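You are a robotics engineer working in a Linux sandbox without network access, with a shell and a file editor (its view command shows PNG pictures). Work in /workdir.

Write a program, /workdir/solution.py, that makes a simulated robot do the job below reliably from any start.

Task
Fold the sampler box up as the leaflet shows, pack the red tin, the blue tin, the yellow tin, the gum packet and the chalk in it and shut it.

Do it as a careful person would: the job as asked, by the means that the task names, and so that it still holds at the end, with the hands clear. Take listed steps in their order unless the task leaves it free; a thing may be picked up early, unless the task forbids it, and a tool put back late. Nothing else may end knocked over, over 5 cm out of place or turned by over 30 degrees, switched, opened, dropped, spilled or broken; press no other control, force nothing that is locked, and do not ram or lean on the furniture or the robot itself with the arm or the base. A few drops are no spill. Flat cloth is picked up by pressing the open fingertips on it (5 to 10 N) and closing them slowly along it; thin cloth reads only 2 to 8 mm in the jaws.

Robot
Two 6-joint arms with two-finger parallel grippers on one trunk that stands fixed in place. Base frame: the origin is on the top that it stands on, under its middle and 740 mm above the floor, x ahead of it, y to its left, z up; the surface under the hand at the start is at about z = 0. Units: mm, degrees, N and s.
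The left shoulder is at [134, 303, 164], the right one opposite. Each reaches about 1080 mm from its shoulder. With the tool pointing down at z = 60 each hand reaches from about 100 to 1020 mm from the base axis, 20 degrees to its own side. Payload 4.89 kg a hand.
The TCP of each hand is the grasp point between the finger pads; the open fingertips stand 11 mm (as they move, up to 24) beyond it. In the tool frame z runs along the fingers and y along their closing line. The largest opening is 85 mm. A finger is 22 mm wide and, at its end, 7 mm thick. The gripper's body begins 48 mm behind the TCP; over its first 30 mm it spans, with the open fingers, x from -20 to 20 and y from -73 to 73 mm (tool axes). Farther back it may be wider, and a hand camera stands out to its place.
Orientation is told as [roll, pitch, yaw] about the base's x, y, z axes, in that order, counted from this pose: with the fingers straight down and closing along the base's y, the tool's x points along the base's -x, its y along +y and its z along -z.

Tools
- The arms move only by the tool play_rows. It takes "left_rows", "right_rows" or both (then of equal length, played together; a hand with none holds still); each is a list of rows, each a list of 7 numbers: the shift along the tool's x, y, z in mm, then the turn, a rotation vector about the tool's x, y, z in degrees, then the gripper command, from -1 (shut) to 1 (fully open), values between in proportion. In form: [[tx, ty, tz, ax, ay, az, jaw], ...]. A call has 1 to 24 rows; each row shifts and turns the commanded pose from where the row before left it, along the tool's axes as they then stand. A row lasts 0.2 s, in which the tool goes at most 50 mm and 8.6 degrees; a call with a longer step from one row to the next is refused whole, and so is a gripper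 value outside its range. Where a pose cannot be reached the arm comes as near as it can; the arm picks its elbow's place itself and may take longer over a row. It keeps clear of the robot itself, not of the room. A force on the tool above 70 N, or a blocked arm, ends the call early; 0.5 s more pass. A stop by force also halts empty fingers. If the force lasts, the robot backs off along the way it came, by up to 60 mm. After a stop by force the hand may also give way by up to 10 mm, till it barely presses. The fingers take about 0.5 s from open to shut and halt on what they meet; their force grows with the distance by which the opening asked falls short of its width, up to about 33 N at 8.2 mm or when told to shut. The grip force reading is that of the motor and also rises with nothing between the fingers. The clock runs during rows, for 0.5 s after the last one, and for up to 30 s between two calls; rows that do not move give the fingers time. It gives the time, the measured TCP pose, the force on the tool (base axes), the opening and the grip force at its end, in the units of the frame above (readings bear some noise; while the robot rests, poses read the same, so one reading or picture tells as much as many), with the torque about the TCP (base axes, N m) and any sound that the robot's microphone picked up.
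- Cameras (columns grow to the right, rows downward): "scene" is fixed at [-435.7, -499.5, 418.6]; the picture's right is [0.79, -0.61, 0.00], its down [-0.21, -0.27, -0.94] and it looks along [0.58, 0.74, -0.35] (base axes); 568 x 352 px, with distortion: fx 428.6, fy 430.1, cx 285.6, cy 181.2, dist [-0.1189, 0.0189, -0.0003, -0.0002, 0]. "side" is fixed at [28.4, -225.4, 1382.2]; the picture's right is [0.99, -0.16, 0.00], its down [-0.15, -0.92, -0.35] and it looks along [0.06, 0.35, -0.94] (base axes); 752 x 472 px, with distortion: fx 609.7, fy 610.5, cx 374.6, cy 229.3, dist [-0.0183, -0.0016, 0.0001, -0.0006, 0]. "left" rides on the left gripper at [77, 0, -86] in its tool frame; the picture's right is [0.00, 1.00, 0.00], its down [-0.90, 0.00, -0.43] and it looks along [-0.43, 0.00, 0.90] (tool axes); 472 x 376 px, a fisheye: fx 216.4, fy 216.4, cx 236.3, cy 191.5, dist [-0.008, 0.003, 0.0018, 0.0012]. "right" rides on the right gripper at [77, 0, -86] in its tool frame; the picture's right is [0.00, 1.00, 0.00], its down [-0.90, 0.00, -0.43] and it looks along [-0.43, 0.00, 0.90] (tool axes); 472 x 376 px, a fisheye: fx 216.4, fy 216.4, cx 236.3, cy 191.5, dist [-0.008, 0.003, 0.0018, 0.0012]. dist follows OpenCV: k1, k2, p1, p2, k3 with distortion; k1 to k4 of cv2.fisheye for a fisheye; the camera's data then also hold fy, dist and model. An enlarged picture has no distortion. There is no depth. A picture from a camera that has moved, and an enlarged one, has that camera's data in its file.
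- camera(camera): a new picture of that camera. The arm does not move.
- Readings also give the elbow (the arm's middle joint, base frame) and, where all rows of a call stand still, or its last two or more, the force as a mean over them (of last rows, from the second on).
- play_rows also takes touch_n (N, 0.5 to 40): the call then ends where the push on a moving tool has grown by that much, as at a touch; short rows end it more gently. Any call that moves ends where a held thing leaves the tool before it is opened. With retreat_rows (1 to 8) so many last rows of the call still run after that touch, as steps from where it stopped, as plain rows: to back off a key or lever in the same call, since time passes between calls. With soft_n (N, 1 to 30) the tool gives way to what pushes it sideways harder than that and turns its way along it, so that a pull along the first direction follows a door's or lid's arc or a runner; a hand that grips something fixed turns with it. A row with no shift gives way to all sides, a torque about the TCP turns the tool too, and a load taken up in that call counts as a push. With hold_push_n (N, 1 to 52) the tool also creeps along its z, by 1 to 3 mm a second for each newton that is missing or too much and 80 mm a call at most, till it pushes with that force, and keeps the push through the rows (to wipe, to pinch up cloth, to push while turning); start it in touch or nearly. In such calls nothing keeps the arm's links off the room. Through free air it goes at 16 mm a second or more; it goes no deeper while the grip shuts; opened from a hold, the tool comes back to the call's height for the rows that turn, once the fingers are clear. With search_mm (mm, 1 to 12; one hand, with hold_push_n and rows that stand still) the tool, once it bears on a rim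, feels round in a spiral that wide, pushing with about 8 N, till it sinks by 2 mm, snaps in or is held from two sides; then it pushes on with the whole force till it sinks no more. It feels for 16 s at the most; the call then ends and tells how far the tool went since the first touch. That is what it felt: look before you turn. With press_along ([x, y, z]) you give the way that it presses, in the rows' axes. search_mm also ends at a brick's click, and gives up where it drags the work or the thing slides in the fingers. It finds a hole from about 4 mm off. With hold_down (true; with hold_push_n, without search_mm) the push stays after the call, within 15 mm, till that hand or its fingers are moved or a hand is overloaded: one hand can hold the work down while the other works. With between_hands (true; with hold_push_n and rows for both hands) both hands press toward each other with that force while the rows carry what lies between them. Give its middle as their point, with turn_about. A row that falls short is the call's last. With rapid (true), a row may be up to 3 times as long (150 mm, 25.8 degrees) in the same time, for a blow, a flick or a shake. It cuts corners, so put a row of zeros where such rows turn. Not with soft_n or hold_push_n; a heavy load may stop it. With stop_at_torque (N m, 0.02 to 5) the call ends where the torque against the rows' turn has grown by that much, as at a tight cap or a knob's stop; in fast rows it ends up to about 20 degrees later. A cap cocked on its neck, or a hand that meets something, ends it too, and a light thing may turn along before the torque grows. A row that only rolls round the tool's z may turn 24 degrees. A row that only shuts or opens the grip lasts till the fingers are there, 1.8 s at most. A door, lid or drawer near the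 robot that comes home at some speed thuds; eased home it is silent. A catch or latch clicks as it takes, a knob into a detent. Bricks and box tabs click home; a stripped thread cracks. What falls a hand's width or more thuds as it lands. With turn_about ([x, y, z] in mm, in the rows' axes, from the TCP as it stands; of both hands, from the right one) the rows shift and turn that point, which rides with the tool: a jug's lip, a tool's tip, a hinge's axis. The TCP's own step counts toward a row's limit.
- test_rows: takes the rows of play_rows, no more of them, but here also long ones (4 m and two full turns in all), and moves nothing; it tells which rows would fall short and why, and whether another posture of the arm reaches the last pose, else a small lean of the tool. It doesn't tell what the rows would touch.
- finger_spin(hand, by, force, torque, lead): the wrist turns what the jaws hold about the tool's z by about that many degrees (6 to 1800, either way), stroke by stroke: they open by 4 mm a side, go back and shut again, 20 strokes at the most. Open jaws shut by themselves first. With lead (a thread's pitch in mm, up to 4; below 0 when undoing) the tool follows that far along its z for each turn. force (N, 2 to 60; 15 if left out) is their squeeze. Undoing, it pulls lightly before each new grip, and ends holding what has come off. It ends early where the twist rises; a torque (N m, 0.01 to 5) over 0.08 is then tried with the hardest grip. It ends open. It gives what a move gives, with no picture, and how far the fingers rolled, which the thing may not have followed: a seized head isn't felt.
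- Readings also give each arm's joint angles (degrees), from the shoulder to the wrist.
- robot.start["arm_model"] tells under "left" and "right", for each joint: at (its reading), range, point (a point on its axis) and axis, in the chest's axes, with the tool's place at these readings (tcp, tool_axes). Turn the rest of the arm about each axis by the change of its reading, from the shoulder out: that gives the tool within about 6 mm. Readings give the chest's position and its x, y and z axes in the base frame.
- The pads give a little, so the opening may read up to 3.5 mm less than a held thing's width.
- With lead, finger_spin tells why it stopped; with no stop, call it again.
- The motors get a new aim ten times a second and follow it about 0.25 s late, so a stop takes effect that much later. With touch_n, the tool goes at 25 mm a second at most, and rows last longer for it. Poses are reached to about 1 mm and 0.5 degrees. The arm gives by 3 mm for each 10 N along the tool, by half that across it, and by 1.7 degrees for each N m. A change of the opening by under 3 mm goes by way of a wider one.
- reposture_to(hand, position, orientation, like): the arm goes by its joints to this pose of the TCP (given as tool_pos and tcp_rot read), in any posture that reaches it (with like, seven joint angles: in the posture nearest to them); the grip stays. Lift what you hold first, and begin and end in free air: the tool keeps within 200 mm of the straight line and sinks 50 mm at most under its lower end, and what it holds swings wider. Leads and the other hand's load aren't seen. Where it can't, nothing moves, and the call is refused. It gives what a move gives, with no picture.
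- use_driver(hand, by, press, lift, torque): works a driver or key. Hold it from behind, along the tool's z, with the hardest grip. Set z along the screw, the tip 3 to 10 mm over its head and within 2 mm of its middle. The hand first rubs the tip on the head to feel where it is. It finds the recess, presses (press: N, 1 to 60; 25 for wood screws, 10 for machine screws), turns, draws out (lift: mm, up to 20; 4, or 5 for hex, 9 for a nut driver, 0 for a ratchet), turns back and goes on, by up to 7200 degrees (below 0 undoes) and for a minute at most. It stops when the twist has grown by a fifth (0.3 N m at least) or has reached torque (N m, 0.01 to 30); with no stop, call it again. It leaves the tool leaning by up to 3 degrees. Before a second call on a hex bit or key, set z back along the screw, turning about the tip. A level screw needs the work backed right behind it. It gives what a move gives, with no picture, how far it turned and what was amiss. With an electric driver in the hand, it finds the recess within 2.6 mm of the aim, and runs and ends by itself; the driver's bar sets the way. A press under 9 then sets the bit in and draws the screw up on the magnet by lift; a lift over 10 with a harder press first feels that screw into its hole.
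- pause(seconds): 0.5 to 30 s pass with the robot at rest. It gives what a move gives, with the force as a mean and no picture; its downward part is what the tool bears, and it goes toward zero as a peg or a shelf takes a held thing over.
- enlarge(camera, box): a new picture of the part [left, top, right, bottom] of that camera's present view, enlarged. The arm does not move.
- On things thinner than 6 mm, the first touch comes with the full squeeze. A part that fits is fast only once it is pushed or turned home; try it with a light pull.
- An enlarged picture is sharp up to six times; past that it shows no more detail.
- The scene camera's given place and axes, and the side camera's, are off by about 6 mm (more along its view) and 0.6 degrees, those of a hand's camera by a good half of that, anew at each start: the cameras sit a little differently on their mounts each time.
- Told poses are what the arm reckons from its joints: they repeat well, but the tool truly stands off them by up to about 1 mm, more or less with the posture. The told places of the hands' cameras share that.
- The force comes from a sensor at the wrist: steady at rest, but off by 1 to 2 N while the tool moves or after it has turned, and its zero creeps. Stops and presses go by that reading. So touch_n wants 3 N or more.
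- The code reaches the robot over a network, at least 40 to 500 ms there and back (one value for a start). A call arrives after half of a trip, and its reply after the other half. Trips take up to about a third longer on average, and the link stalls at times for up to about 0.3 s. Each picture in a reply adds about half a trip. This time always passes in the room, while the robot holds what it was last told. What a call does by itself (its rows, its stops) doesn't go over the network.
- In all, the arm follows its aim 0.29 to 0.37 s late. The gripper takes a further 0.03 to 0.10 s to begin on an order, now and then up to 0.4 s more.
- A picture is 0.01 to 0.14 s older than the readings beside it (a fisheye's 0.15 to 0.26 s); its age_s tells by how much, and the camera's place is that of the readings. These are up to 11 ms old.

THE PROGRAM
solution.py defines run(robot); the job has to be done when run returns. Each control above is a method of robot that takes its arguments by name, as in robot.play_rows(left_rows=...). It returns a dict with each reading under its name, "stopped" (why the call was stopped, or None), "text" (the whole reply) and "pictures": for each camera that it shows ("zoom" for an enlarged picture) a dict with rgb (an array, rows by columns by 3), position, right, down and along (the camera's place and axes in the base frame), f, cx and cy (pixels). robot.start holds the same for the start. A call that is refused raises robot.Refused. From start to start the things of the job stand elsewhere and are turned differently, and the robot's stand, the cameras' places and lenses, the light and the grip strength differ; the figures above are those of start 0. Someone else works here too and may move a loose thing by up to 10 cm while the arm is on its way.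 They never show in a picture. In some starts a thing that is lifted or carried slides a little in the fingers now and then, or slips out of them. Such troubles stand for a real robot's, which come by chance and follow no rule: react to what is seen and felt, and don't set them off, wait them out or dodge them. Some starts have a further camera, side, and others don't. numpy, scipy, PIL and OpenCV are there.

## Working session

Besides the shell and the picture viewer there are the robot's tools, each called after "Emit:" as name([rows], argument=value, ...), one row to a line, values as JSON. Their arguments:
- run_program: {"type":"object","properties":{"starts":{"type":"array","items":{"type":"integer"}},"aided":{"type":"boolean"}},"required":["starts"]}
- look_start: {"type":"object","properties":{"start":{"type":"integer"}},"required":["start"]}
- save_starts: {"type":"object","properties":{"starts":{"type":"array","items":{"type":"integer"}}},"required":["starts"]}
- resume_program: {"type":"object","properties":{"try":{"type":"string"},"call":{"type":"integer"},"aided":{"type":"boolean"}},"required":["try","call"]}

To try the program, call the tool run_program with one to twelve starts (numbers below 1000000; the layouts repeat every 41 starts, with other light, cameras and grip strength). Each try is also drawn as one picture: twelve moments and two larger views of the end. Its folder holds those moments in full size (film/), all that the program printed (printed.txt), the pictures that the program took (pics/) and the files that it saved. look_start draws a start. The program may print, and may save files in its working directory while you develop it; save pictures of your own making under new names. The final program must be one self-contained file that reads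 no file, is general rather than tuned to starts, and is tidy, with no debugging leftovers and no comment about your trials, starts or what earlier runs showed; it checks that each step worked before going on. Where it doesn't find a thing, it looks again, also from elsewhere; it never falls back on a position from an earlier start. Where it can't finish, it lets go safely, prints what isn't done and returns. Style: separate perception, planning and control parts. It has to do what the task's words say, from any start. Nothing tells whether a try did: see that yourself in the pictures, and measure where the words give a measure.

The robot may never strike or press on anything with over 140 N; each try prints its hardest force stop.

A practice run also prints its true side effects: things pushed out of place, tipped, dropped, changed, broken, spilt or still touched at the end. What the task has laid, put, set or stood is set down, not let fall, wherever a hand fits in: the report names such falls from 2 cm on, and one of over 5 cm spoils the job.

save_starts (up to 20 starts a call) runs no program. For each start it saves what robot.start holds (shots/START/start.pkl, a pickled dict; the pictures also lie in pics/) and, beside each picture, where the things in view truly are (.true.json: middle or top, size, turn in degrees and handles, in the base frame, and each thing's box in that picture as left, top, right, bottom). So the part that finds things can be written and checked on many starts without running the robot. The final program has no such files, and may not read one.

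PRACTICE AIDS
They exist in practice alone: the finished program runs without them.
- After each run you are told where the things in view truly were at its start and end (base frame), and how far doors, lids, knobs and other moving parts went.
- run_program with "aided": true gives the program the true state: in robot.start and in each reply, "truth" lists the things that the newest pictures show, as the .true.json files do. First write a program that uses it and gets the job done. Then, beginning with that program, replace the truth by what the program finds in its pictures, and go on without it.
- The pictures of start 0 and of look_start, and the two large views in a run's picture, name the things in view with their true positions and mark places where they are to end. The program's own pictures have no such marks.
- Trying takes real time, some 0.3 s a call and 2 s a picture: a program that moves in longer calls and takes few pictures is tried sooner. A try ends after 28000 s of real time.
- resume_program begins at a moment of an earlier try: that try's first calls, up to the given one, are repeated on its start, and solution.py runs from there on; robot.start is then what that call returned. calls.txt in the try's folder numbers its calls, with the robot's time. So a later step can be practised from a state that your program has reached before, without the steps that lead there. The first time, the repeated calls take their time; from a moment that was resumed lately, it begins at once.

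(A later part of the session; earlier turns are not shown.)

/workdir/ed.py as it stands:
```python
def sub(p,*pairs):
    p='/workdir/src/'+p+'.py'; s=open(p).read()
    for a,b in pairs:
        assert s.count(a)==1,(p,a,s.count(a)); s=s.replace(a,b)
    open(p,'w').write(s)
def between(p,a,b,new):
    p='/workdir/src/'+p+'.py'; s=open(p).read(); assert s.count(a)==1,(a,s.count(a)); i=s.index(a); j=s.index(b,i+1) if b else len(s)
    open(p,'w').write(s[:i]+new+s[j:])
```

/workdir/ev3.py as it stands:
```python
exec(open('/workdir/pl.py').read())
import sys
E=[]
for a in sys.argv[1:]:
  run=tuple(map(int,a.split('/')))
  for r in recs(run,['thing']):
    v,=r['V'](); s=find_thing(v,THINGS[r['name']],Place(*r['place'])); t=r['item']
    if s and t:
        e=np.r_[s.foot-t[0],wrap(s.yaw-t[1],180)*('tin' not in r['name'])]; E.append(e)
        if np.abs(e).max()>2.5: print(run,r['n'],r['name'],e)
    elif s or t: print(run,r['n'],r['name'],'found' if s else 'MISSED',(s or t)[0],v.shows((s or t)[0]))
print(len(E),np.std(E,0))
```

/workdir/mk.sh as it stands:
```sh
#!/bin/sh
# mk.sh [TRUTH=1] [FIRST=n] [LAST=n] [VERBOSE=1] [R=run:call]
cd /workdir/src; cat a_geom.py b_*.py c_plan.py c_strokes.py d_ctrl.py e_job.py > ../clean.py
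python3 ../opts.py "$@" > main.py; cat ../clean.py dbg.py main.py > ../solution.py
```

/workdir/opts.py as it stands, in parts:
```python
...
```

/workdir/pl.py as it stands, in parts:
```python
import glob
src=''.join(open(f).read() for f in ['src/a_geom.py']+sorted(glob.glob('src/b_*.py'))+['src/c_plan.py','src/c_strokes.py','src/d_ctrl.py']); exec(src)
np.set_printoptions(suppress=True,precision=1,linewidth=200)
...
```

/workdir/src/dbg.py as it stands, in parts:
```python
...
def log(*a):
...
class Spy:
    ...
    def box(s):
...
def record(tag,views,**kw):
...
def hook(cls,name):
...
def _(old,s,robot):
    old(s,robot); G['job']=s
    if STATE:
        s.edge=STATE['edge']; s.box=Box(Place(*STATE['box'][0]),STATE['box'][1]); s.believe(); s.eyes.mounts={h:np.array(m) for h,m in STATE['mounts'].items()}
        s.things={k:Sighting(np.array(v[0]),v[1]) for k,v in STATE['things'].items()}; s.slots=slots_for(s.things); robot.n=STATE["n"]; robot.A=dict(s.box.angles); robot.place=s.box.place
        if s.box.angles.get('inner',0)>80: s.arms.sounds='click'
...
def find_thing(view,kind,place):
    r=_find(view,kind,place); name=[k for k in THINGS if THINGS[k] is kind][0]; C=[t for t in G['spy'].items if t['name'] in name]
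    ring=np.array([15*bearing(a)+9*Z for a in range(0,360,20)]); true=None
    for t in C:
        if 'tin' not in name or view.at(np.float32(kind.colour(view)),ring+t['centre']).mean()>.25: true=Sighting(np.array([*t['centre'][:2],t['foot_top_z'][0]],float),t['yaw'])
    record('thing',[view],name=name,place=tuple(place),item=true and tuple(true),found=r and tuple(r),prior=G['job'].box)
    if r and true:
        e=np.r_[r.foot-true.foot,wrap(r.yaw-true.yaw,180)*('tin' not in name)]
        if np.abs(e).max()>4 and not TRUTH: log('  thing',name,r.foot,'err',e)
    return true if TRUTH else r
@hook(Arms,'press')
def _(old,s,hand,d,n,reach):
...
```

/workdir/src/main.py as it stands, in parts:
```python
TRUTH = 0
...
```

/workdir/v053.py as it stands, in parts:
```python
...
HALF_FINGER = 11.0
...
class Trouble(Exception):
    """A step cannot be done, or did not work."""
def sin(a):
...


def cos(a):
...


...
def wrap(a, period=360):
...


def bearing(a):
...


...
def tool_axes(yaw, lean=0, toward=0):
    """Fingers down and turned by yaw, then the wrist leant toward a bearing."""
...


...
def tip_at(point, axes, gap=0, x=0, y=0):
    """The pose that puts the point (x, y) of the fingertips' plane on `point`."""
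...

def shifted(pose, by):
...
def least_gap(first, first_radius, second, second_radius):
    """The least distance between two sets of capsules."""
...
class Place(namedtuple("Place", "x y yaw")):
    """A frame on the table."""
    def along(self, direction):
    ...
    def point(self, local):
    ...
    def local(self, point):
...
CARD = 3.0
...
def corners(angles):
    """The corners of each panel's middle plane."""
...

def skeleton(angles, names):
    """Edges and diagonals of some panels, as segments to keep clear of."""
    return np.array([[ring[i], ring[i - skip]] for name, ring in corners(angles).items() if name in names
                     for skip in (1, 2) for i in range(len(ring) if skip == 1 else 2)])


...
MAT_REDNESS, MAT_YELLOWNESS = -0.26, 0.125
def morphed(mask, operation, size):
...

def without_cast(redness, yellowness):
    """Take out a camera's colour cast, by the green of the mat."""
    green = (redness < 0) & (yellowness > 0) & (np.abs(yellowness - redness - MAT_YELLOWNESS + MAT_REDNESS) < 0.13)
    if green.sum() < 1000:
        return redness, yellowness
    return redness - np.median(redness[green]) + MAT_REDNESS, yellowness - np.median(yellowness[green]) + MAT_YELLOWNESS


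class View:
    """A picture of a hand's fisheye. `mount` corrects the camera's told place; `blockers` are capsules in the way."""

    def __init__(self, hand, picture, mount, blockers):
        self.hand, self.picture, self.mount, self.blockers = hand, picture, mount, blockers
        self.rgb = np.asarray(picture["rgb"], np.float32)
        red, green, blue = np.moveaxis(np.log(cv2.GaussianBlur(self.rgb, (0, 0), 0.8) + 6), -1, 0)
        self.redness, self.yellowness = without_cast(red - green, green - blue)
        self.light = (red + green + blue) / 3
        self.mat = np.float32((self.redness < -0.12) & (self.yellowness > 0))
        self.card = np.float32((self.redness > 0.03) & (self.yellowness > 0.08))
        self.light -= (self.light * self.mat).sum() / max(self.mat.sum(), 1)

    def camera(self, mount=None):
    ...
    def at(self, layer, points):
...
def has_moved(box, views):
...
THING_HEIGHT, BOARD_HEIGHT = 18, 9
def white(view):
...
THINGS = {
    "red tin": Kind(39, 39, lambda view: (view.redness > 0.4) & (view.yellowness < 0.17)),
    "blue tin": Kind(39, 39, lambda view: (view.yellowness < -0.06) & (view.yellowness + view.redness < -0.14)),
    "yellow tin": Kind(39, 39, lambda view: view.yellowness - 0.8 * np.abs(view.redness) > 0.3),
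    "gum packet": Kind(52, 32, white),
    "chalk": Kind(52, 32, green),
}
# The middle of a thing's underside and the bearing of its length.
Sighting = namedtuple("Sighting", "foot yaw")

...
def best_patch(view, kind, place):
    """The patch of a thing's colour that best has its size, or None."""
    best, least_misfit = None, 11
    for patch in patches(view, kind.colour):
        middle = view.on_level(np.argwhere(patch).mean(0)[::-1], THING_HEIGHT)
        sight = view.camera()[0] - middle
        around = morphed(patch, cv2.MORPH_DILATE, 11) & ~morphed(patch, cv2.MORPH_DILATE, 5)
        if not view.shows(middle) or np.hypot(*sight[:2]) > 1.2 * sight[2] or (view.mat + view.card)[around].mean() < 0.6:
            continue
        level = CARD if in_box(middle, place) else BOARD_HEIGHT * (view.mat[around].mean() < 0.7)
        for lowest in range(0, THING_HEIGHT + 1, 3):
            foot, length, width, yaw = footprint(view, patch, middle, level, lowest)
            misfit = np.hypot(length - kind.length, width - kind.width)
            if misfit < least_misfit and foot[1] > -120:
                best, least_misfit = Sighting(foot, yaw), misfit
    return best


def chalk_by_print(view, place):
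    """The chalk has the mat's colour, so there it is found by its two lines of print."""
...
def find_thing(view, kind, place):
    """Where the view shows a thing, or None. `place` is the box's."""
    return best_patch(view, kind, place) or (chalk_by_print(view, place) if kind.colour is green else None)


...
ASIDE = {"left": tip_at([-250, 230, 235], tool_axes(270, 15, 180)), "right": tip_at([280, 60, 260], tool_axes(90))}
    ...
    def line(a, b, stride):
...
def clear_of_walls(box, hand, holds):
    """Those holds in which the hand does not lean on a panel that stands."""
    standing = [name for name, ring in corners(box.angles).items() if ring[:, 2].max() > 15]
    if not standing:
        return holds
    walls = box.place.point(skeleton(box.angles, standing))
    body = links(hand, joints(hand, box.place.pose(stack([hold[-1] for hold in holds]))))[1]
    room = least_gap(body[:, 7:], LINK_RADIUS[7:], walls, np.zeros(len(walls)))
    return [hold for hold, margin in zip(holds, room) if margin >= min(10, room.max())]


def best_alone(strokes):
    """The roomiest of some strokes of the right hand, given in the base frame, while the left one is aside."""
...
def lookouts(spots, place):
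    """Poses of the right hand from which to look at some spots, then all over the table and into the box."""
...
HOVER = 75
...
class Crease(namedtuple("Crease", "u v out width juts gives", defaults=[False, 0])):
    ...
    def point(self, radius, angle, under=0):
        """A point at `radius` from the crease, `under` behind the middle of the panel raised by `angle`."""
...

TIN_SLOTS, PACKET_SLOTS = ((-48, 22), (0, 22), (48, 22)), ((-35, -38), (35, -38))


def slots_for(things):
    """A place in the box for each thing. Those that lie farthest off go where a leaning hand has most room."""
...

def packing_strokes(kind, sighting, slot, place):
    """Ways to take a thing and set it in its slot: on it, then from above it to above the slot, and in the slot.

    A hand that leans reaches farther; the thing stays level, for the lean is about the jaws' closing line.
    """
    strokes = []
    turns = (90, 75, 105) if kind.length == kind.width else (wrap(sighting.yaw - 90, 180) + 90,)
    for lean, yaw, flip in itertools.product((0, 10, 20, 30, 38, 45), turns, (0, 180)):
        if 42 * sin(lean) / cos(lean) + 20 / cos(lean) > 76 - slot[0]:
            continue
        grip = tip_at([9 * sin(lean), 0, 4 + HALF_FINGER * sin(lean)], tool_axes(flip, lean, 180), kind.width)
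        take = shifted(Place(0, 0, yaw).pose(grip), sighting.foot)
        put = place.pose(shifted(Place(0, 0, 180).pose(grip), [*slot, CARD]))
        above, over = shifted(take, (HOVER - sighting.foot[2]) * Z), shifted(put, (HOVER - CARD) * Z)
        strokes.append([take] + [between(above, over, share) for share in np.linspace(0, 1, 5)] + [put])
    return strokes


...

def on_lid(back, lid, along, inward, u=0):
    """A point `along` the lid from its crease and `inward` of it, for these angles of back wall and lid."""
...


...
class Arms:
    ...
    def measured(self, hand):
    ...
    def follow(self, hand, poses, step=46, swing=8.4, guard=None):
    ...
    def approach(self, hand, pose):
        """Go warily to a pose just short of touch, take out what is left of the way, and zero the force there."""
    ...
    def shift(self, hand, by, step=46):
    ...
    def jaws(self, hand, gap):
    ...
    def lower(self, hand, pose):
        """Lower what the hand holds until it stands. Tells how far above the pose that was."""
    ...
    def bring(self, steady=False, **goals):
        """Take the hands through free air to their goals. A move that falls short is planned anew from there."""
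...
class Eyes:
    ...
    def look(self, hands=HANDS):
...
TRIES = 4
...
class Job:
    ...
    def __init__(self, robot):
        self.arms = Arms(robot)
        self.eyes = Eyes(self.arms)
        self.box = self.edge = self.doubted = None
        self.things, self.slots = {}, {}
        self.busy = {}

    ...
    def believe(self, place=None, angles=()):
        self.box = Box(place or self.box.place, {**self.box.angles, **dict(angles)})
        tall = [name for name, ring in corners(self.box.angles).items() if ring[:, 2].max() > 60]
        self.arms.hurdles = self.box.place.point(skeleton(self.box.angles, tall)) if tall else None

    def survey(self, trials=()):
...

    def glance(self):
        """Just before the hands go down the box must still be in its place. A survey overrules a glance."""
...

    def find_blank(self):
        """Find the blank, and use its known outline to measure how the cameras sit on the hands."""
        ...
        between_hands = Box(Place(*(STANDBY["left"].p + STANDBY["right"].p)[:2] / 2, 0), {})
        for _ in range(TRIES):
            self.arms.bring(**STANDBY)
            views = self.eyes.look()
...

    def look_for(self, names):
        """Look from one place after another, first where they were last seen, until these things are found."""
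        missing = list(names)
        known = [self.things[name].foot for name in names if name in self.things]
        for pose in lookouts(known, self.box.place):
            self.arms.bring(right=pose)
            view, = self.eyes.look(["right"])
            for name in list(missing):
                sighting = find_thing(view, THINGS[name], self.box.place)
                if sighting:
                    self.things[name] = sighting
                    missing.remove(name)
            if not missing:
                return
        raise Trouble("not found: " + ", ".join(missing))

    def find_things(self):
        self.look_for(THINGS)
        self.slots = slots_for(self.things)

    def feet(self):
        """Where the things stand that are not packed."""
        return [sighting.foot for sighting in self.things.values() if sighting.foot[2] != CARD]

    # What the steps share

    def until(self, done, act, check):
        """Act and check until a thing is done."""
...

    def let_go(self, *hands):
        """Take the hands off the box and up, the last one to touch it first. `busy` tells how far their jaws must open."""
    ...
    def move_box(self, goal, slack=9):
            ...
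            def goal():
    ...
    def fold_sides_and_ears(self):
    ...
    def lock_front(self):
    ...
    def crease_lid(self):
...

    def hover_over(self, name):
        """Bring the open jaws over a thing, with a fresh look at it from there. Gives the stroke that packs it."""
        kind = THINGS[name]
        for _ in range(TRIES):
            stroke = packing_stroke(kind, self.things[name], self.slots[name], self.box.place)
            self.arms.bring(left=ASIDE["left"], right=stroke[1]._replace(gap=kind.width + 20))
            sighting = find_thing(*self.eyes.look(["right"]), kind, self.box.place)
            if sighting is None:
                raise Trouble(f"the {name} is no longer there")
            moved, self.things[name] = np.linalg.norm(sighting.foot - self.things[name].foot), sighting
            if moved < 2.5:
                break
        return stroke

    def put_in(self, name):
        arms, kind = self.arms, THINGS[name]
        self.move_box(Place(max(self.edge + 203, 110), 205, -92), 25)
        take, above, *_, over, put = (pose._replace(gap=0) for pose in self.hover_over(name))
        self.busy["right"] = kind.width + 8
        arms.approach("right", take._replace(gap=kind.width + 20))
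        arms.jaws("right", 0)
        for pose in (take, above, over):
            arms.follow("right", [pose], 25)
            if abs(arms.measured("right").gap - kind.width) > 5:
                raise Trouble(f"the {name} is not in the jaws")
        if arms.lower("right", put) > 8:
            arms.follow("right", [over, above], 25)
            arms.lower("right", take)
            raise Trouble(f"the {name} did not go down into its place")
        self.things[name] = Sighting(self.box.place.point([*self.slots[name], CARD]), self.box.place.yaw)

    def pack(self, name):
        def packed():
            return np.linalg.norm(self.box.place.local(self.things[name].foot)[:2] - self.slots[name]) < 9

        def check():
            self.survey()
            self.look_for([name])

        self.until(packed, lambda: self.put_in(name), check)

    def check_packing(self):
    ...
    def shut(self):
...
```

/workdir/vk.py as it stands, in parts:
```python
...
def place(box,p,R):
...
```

```bash
cd /workdir && export OMP_NUM_THREADS=1 && python3 - <<'E'
exec(open('ed.py').read())
between('b_2see','def without_cast(','class View:','''def shades(rgb):
    """Redness, yellowness and lightness, on scales of logarithms so that the first two do not change in a shadow."""
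    red, green, blue = np.moveaxis(np.log(cv2.GaussianBlur(rgb, (0, 0), 0.8) + 6), -1, 0)
    return red - green, green - blue, (red + green + blue) / 3


def without_cast(rgb):
    """Take out the colour cast of light and camera by the mat, which is the greenest wide patch in any picture."""
    redness, yellowness, light = shades(rgb)
    greenness = cv2.blur(yellowness - redness, (5, 5))
    greenness[(greenness > 0.7) | (light < 3.3)] = -1
    mat = np.abs(greenness - np.percentile(ndimage.minimum_filter(greenness, 7), 99, method="nearest")) < 0.1
    seen = np.maximum(np.median(rgb[mat], axis=0), 1)
    return np.float32(rgb * ((seen[1] + 6) * np.exp([MAT_REDNESS, 0, -MAT_YELLOWNESS]) - 6) / seen)


''')
sub('b_2see',('''        self.rgb = np.asarray(picture["rgb"], np.float32)
        red, green, blue = np.moveaxis(np.log(cv2.GaussianBlur(self.rgb, (0, 0), 0.8) + 6), -1, 0)
        self.redness, self.yellowness = without_cast(red - green, green - blue)
        self.light = (red + green + blue) / 3
''','''        self.rgb = without_cast(np.asarray(picture["rgb"], np.float32))
        self.redness, self.yellowness, self.light = shades(self.rgb)
'''))
sub('b_3things',('''# The middle of a thing's underside and the bearing of its length.
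Sighting = namedtuple("Sighting", "foot yaw")''','''# The middle of a thing's underside and the bearing of its length. Askew: it is tipped up or partly hidden.
Sighting = namedtuple("Sighting", "foot yaw askew", defaults=[False])'''),
('best, least_misfit = None, 11','best, least_misfit = None, 22'),('Sighting(foot, yaw), misfit','Sighting(foot, yaw, misfit > 11), misfit'),
('view.mat[around].mean() < 0.7','view.mat[around].mean() < 0.3'),
('''    return best_patch(view, kind, place) or (chalk_by_print(view, place) if kind.colour is green else None)
''','''    sighting = best_patch(view, kind, place)
    if kind.colour is green and (sighting is None or sighting.askew):
        return chalk_by_print(view, place) or sighting
    return sighting


def lies_there(view, kind, sighting):
    """Whether the view shows a thing's colours all round the rim of where its top should be."""
    rim = [bearing(angle) * [kind.length / 2 - 4, kind.width / 2 - 5, 0] for angle in range(0, 360, 10)]
    points = sighting.foot + THING_HEIGHT * Z + Place(0, 0, sighting.yaw).along(rim)
    colour = view.mat > 0 if kind.colour is green else kind.colour(view)
    return view.at(np.float32(morphed(colour | white(view), cv2.MORPH_CLOSE, 15)), points).mean() > 0.7
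'''))
between('c_strokes','def packing_strokes(','def on_lid(','''def roomy_grips(kind, sighting, others, box):
    """Up to three grips on a thing in which the open fingers keep clear of the box's walls and the other things."""
    if kind.length == kind.width:
        turns = [(yaw, kind.width) for yaw in sorted(range(0, 180, 15), key=lambda yaw: abs(yaw - 90))]
    else:
        turns = [(wrap(sighting.yaw - 90, 180) + 90, kind.width), (wrap(sighting.yaw, 180) + 90, kind.length)]
    walls = box.place.point(skeleton(box.angles, standing(box.angles, 15)))
    things = np.array([[other.foot + end * bearing(other.yaw) for end in (-3, 3)] for other in others])

    def room(grip):
        across = np.array([[bearing(grip.yaw + 90), bearing(grip.yaw - 90)]])
        tips, shanks = sighting.foot + (grip.opening / 2 + 2) * across, sighting.foot + (grip.opening / 2 + 16) * across
        shanks[..., 2] = 50
        return min(least_gap(tips, np.full(1, HALF_FINGER), things, np.full(len(things), 19)),
                   least_gap(shanks, np.full(1, HALF_FINGER), walls, np.zeros(len(walls))), 3)

    grips = [max((Grip(yaw, width, width + spare) for spare in (20, 14, 9)), key=room) for yaw, width in turns]
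    most = max(map(room, grips))
    return sorted((grip for grip in grips if room(grip) > most - 1), key=lambda grip: grip.width - grip.opening)[:3]


def carrying_strokes(grips, foot, goal, goal_yaw, to_wall=np.inf):
    """Ways to take a thing and set it down: on it, then from above it to above the goal, and on the goal.

    A hand that leans reaches farther; the thing stays level, for the lean is about the jaws' closing line.
    """
    strokes = []
    for lean, grip, flip in itertools.product((0, 10, 20, 30, 38, 45), grips, (0, 180)):
        if (42 * sin(lean) + 20) / cos(lean) > to_wall or lean > 54 - abs(grip.yaw - 90) / 2:
            continue
        hold = tip_at([9 * sin(lean), 0, 4 + HALF_FINGER * sin(lean)], tool_axes(flip, lean, 180), grip.width)
        take = shifted(Place(0, 0, grip.yaw).pose(hold), foot)._replace(gap=grip.opening)
        put = shifted(Place(0, 0, goal_yaw).pose(hold), goal)
        above, over = shifted(take, (HOVER - foot[2]) * Z), shifted(put, (HOVER - goal[2]) * Z)
        strokes.append([take] + [between(above, over, share) for share in np.linspace(0, 1, 5)] + [put])
    return strokes


def packing_stroke(kind, grips, foot, slot, place, home):
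    """The best way to take a thing to its slot.

    One that is too far off for that goes by way of the first packet's slot, one that can only be taken by its ends
    by way of its `home` on the board.
    """
    plain = [grip for grip in grips if grip.width == kind.width]
    if not plain:
        return best_alone(carrying_strokes(grips, foot, home.foot, grips[0].yaw + wrap(home.yaw + 90 - grips[0].yaw, 180)))

    def into(u, v):
        return best_alone(carrying_strokes(plain, foot, place.point([u, v, CARD]), place.yaw + 180, 76 - u))

    try:
        return into(*slot)
    except Trouble:
        return into(*PACKET_SLOTS[0])


''')
sub('c_strokes',('''TIN_SLOTS, PACKET_SLOTS = ((-48, 22), (0, 22), (48, 22)), ((-35, -38), (35, -38))
''','''TIN_SLOTS, PACKET_SLOTS = ((-48, 22), (0, 22), (48, 22)), ((-35, -38), (35, -38))
# The hand's bearing, the width that it holds, and how far it opens to take it.
Grip = namedtuple("Grip", "yaw width opening")
'''))
sub('b_1model',('def skeleton(','''def standing(angles, height):
    """The panels that reach above a height."""
    return [name for name, ring in corners(angles).items() if ring[:, 2].max() > height]


def skeleton('''))
sub('c_plan',('''    standing = [name for name, ring in corners(box.angles).items() if ring[:, 2].max() > 15]
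    if not standing:
        return holds
    walls = box.place.point(skeleton(box.angles, standing))''','''    names = standing(box.angles, 15)
    if not names:
        return holds
    walls = box.place.point(skeleton(box.angles, names))'''))
sub('e_job',('tall = [name for name, ring in corners(self.box.angles).items() if ring[:, 2].max() > 60]','tall = standing(self.box.angles, 60)'),
('''        self.box = self.edge = self.doubted = None
        self.things, self.slots = {}, {}
        self.busy = {}''','''        self.box = self.edge = None
        self.things, self.homes, self.slots = {}, {}, {}
        self.doubted, self.busy = {}, {}'''),
('        self.slots = slots_for(self.things)','        self.homes, self.slots = dict(self.things), slots_for(self.things)'),
('def until(self, done, act, check):','def until(self, done, act, check, tries=TRIES):'),
('''        for _ in range(TRIES):
            if done():''','''        for _ in range(tries):
            if done():'''),('lambda: self.put_in(name), check)','lambda: self.put_in(name), check, 2 * TRIES)'))
between('e_job','    def glance(self):','    def find_blank','''    def doubt(self, name, place):
        """A quick look has missed a thing. That counts, unless a search has since found it in the very same place."""
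        if name not in self.doubted or np.linalg.norm(np.subtract(self.doubted[name], place)) > 4:
            self.doubted[name] = place
            raise Trouble(f"the {name} has been moved")

    def glance(self):
        """Just before the hands go down the box must still be in its place."""
        if has_moved(self.box, self.eyes.look()):
            self.doubt("box", self.box.place)

''')
between('e_job','    def look_for(','    def find_things','''    def look_for(self, names):
        """Look from one place after another, first where they were last seen, until these things are plainly seen.

        For a thing that looks askew from everywhere the nearest view counts.
        """
        glimpses = {name: [] for name in names}
        for pose in lookouts([self.things[name].foot for name in names if name in self.things], self.box.place):
            self.arms.bring(right=pose)
            view, = self.eyes.look(["right"])
            for name in list(glimpses):
                sighting = find_thing(view, THINGS[name], self.box.place)
                if sighting and sighting.askew:
                    glimpses[name].append((np.linalg.norm(sighting.foot - view.camera()[0]), sighting))
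                elif sighting:
                    self.things[name] = sighting
                    del glimpses[name]
            if not glimpses:
                return
        for name, seen in glimpses.items():
            if not seen:
                raise Trouble(f"the {name} is not to be seen")
            self.things[name] = min(seen, key=lambda glimpse: glimpse[0])[1]

''')
between('e_job','    def hover_over(','    def pack(','''    def hover_over(self, name):
        """Bring the open jaws over a thing, with a fresh look at it from there. Gives the stroke that packs it."""
        kind, others = THINGS[name], [sighting for other, sighting in self.things.items() if other != name]
        for _ in range(TRIES):
            known = self.things[name]
            stroke = packing_stroke(kind, roomy_grips(kind, known, others, self.box), known.foot,
                                    self.slots[name], self.box.place, self.homes[name])
            self.arms.bring(left=ASIDE["left"], right=stroke[1])
            sighting = find_thing(*self.eyes.look(["right"]), kind, self.box.place)
            if sighting is None or (sighting.askew and not known.askew):
                self.doubt(name, known.foot[:2])
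                break
            self.things[name] = sighting
            if np.linalg.norm(sighting.foot - known.foot) < 2.5:
                break
        return stroke

    def take_up(self, name, take):
        """Go down round a thing, or as far as what lies beside it allows, see that it is still there, and grip it."""
        arms, known = self.arms, self.things[name]
        self.busy["right"] = take.gap
        try:
            arms.approach("right", take)
        except Trouble:
            if arms.measured("right").p[2] - take.p[2] > THING_HEIGHT + 2:
                raise
            arms.shift("right", 3 * Z)
        if not known.askew and not lies_there(*self.eyes.look(["right"]), THINGS[name], known):
            self.doubt(name, known.foot[:2])
        arms.jaws("right", 0)

    def put_in(self, name):
        arms = self.arms
        self.move_box(Place(max(self.edge + 203, 110), 205, -92), 25)
        stroke = self.hover_over(name)
        self.take_up(name, stroke[0])
        take, above, *_, over, put = (pose._replace(gap=0) for pose in stroke)
        for pose in (take, above, over):
            if pose is not take:
                arms.follow("right", [pose], 25)
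            if arms.measured("right").gap < THING_HEIGHT - 5:
                raise Trouble(f"the {name} is not in the jaws")
        self.busy["right"] = arms.measured("right").gap + 9
        if arms.lower("right", put) > 11:
            arms.follow("right", [over, above], 25)
            arms.lower("right", take)
            raise Trouble(f"the {name} did not go down into its place")
        self.things[name] = Sighting(self.box.place.point([*self.slots[name], CARD]), self.box.place.yaw)

''')
sub('dbg',('s.slots=slots_for(s.things);','s.slots=slots_for(s.things); s.homes=dict(s.things);'),
("@hook(Arms,'press')","""_lies=lies_there
def lies_there(view,kind,s):
    r=_lies(view,kind,s); record('lies',[view],name=[k for k in THINGS if THINGS[k] is kind][0],s=tuple(s),r=r); return r
@hook(Arms,'press')"""),("if np.abs(e).max()>4 and not TRUTH: log('  thing',name,r.foot,'err',e)","if np.abs(e).max()>5 and not TRUTH: log('  thing',name,r.foot,'askew'*r.askew,'err',e)"))
E
sed -i "s/'askew'\*r.askew/'askew'*bool(r.askew)/" src/dbg.py
grep 'STEP pack' runs/053_start45/log.txt; cat ev3.py | sed 's/if np.abs(e).max()>2.5: print(run,r\[.n.\],r\[.name.\],e)/if np.abs(e).max()>4.5 or s.askew: print(run,r["n"],r["name"],e,s.askew)/; s/elif s or t:/elif s:/' > ev4.py; python3 ev4.py 53/45 53/46 53/59 53/58 53/57 52/8 51/9
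```

```text
538 STEP pack the red tin t=1061
563 STEP pack the blue tin t=1106
588 STEP pack the yellow tin t=1145
(53, 58) 42 yellow tin [-1.  -6.1  0.  -0. ] False
(51, 9) 85 gum packet [-2.  10.5  0.  -2.3] False
139 [0.9 1.7 0.4 0.8]
```

```bash
cd /workdir && export OMP_NUM_THREADS=1 && cat > exp.py <<'E'
def exp(j,arms):
    j.find_blank(); j.find_things(); j.fold_sides_and_ears(); j.lock_front(); j.crease_lid(); rs=np.random.RandomState(int(j.homes['chalk'].foot[0]*10))
    for name,kind in THINGS.items():
      for rep in range(2):
        try:
            j.move_box(Place(max(j.edge+203,110),205,-92),25); home=j.homes[name]
            way=packing_stroke(kind,[Grip(90,kind.width,60)],home.foot,j.slots[name],j.box.place,home)
            P=[between(way[1],way[-2],s)._replace(gap=0) for s in np.linspace(0,1,80)]
            want=rs.uniform(45,135); p=min(P,key=lambda p:abs(np.abs(j.box.place.local(p.p+15*p.R[:,2])[:2]).max()-want))
            s=j.hover_over(name); j.take_up(name,s[0]); arms.follow('right',[s[1]._replace(gap=0),p],25); arms.jaws('right',kind.width+16)
            j.survey(); log('DROP',name,round(want))
            try: j.look_for([name]); k=j.things[name]; log('   seen',j.box.place.local(k.foot),'askew'*bool(k.askew))
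            finally:
                T=[t for t in G['spy'].items if t['name'] in name]; t=T and min(T,key=lambda t:np.linalg.norm(t['centre']-j.things[name].foot))
                log('   true',t and j.box.place.local(t['centre']),t and t.get('tilt'))
            j.pack(name); log('   PACKED')
        except Trouble as t: log('   FAILED',t); j.let_go(); break
    j.check_packing(); j.shut()
E
./mk.sh EXP=1 MAXFAIL=70; cat dry.sh; timeout 500 ./dry.sh 4 8 2>&1 | tail -12
```

```text
#!/bin/bash
# dry.sh N... : mock-run solution.py on these layouts, aggregated output
cd /workdir; export OMP_NUM_THREADS=1 OPENBLAS_NUM_THREADS=1; rm -f /tmp/dry_*.txt
echo "$@" | tr ' ' '\n' | xargs -P2 -I{} sh -c 'python3 dry.py {} > /tmp/dry_{}.txt 2>&1'
python3 - <<'P'
import glob,re,collections
D=collections.defaultdict(set)
for f in glob.glob('/tmp/dry_*.txt'):
    for l in open(f):
        if l.startswith('==') or 'raise_lid' in l: continue
        D[re.sub(r'^\d+ +','',l.strip()).replace("'",'')[:110]].add(int(f[9:-4]))
for k,v in sorted(D.items())[:40]: print(k,sorted(v) if len(v)<8 else f'x{len(v)}')
P
if not known.askew and not lies_there(*self.eyes.look(["right"]), THINGS[name], known): [4, 8]
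r=_lies(view,kind,s); record(lies,[view],name=[k for k in THINGS if THINGS[k] is kind][0],s=tuple(s),r=r); ret [4, 8]
room left 14 [4, 8]
room right 16 [4]
s=j.hover_over(name); j.take_up(name,s[0]); arms.follow(right,[s[1]._replace(gap=0),p],25); arms.jaws(right,ki [4, 8]
steps[0][1]() [4, 8]
~~~^^^^^^^^^^ [4, 8]
~~~~^^^^^^^^^^ [4, 8]
~~~~~~~~~^^^^^^^^^^^ [4, 8]
~~~~~~~~~~^^^^^^^^^^^^^^^^^^^^^^^^^^^^^^^^^^^^^^^^^^^^^^^^^ [4, 8]
~~~~~~~~~~~^^ [4, 8]
~~~~~~~~~~~^^^^^^ [4, 8]
```

```bash
cd /workdir && export OMP_NUM_THREADS=1 && grep -n 'find_thing\|has_moved' dry.py | cut -c1-200; sed -i 's/\([A-Za-z_]*\)\.has_moved *=/\1.lies_there=lambda *a:True; \1.has_moved=/' dry.py; timeout 500 ./dry.sh 4 8 >/dev/null 2>&1; tail -n 5 /tmp/dry_*.txt | cut -c1-150; grep -c PACKED /tmp/dry_*
```

```text
38:find_thing=lambda v,kind,p:Sighting(*[G['job'].things[k] for k in THINGS if THINGS[k] is kind][0])
==> /tmp/dry_4.txt <==
                                                       ~~~~~~~~~~~^^^^^^
  File "solution.py", line 479, in <lambda>
    "red tin": Kind(39, 39, lambda view: (view.redness > 0.4) & (view.yellowness < 0.17)),
                                          ^^^^^^^^^^^^
AttributeError: 'NoneType' object has no attribute 'redness'

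==> /tmp/dry_8.txt <==
                                                       ~~~~~~~~~~~^^^^^^
  File "solution.py", line 479, in <lambda>
    "red tin": Kind(39, 39, lambda view: (view.redness > 0.4) & (view.yellowness < 0.17)),
                                          ^^^^^^^^^^^^
AttributeError: 'NoneType' object has no attribute 'redness'
/tmp/dry_4.txt:0
/tmp/dry_8.txt:0
```

```bash
cd /workdir && export OMP_NUM_THREADS=1 && sed -i '38a lies_there=lambda *a:True' dry.py; timeout 500 ./dry.sh 4 8 >/dev/null 2>&1; tail -n 4 /tmp/dry_*.txt | cut -c1-150; grep -c PACKED /tmp/dry_*
```

```text
==> /tmp/dry_4.txt <==
474    true [] []
474    PACKED
517 PRINT The box is folded, packed and shut.
== start 4 calls 460 rows 2889 cpu 26

==> /tmp/dry_8.txt <==
477    true [] []
477    PACKED
520 PRINT The box is folded, packed and shut.
== start 8 calls 463 rows 3020 cpu 25
/tmp/dry_4.txt:10
/tmp/dry_8.txt:10
```

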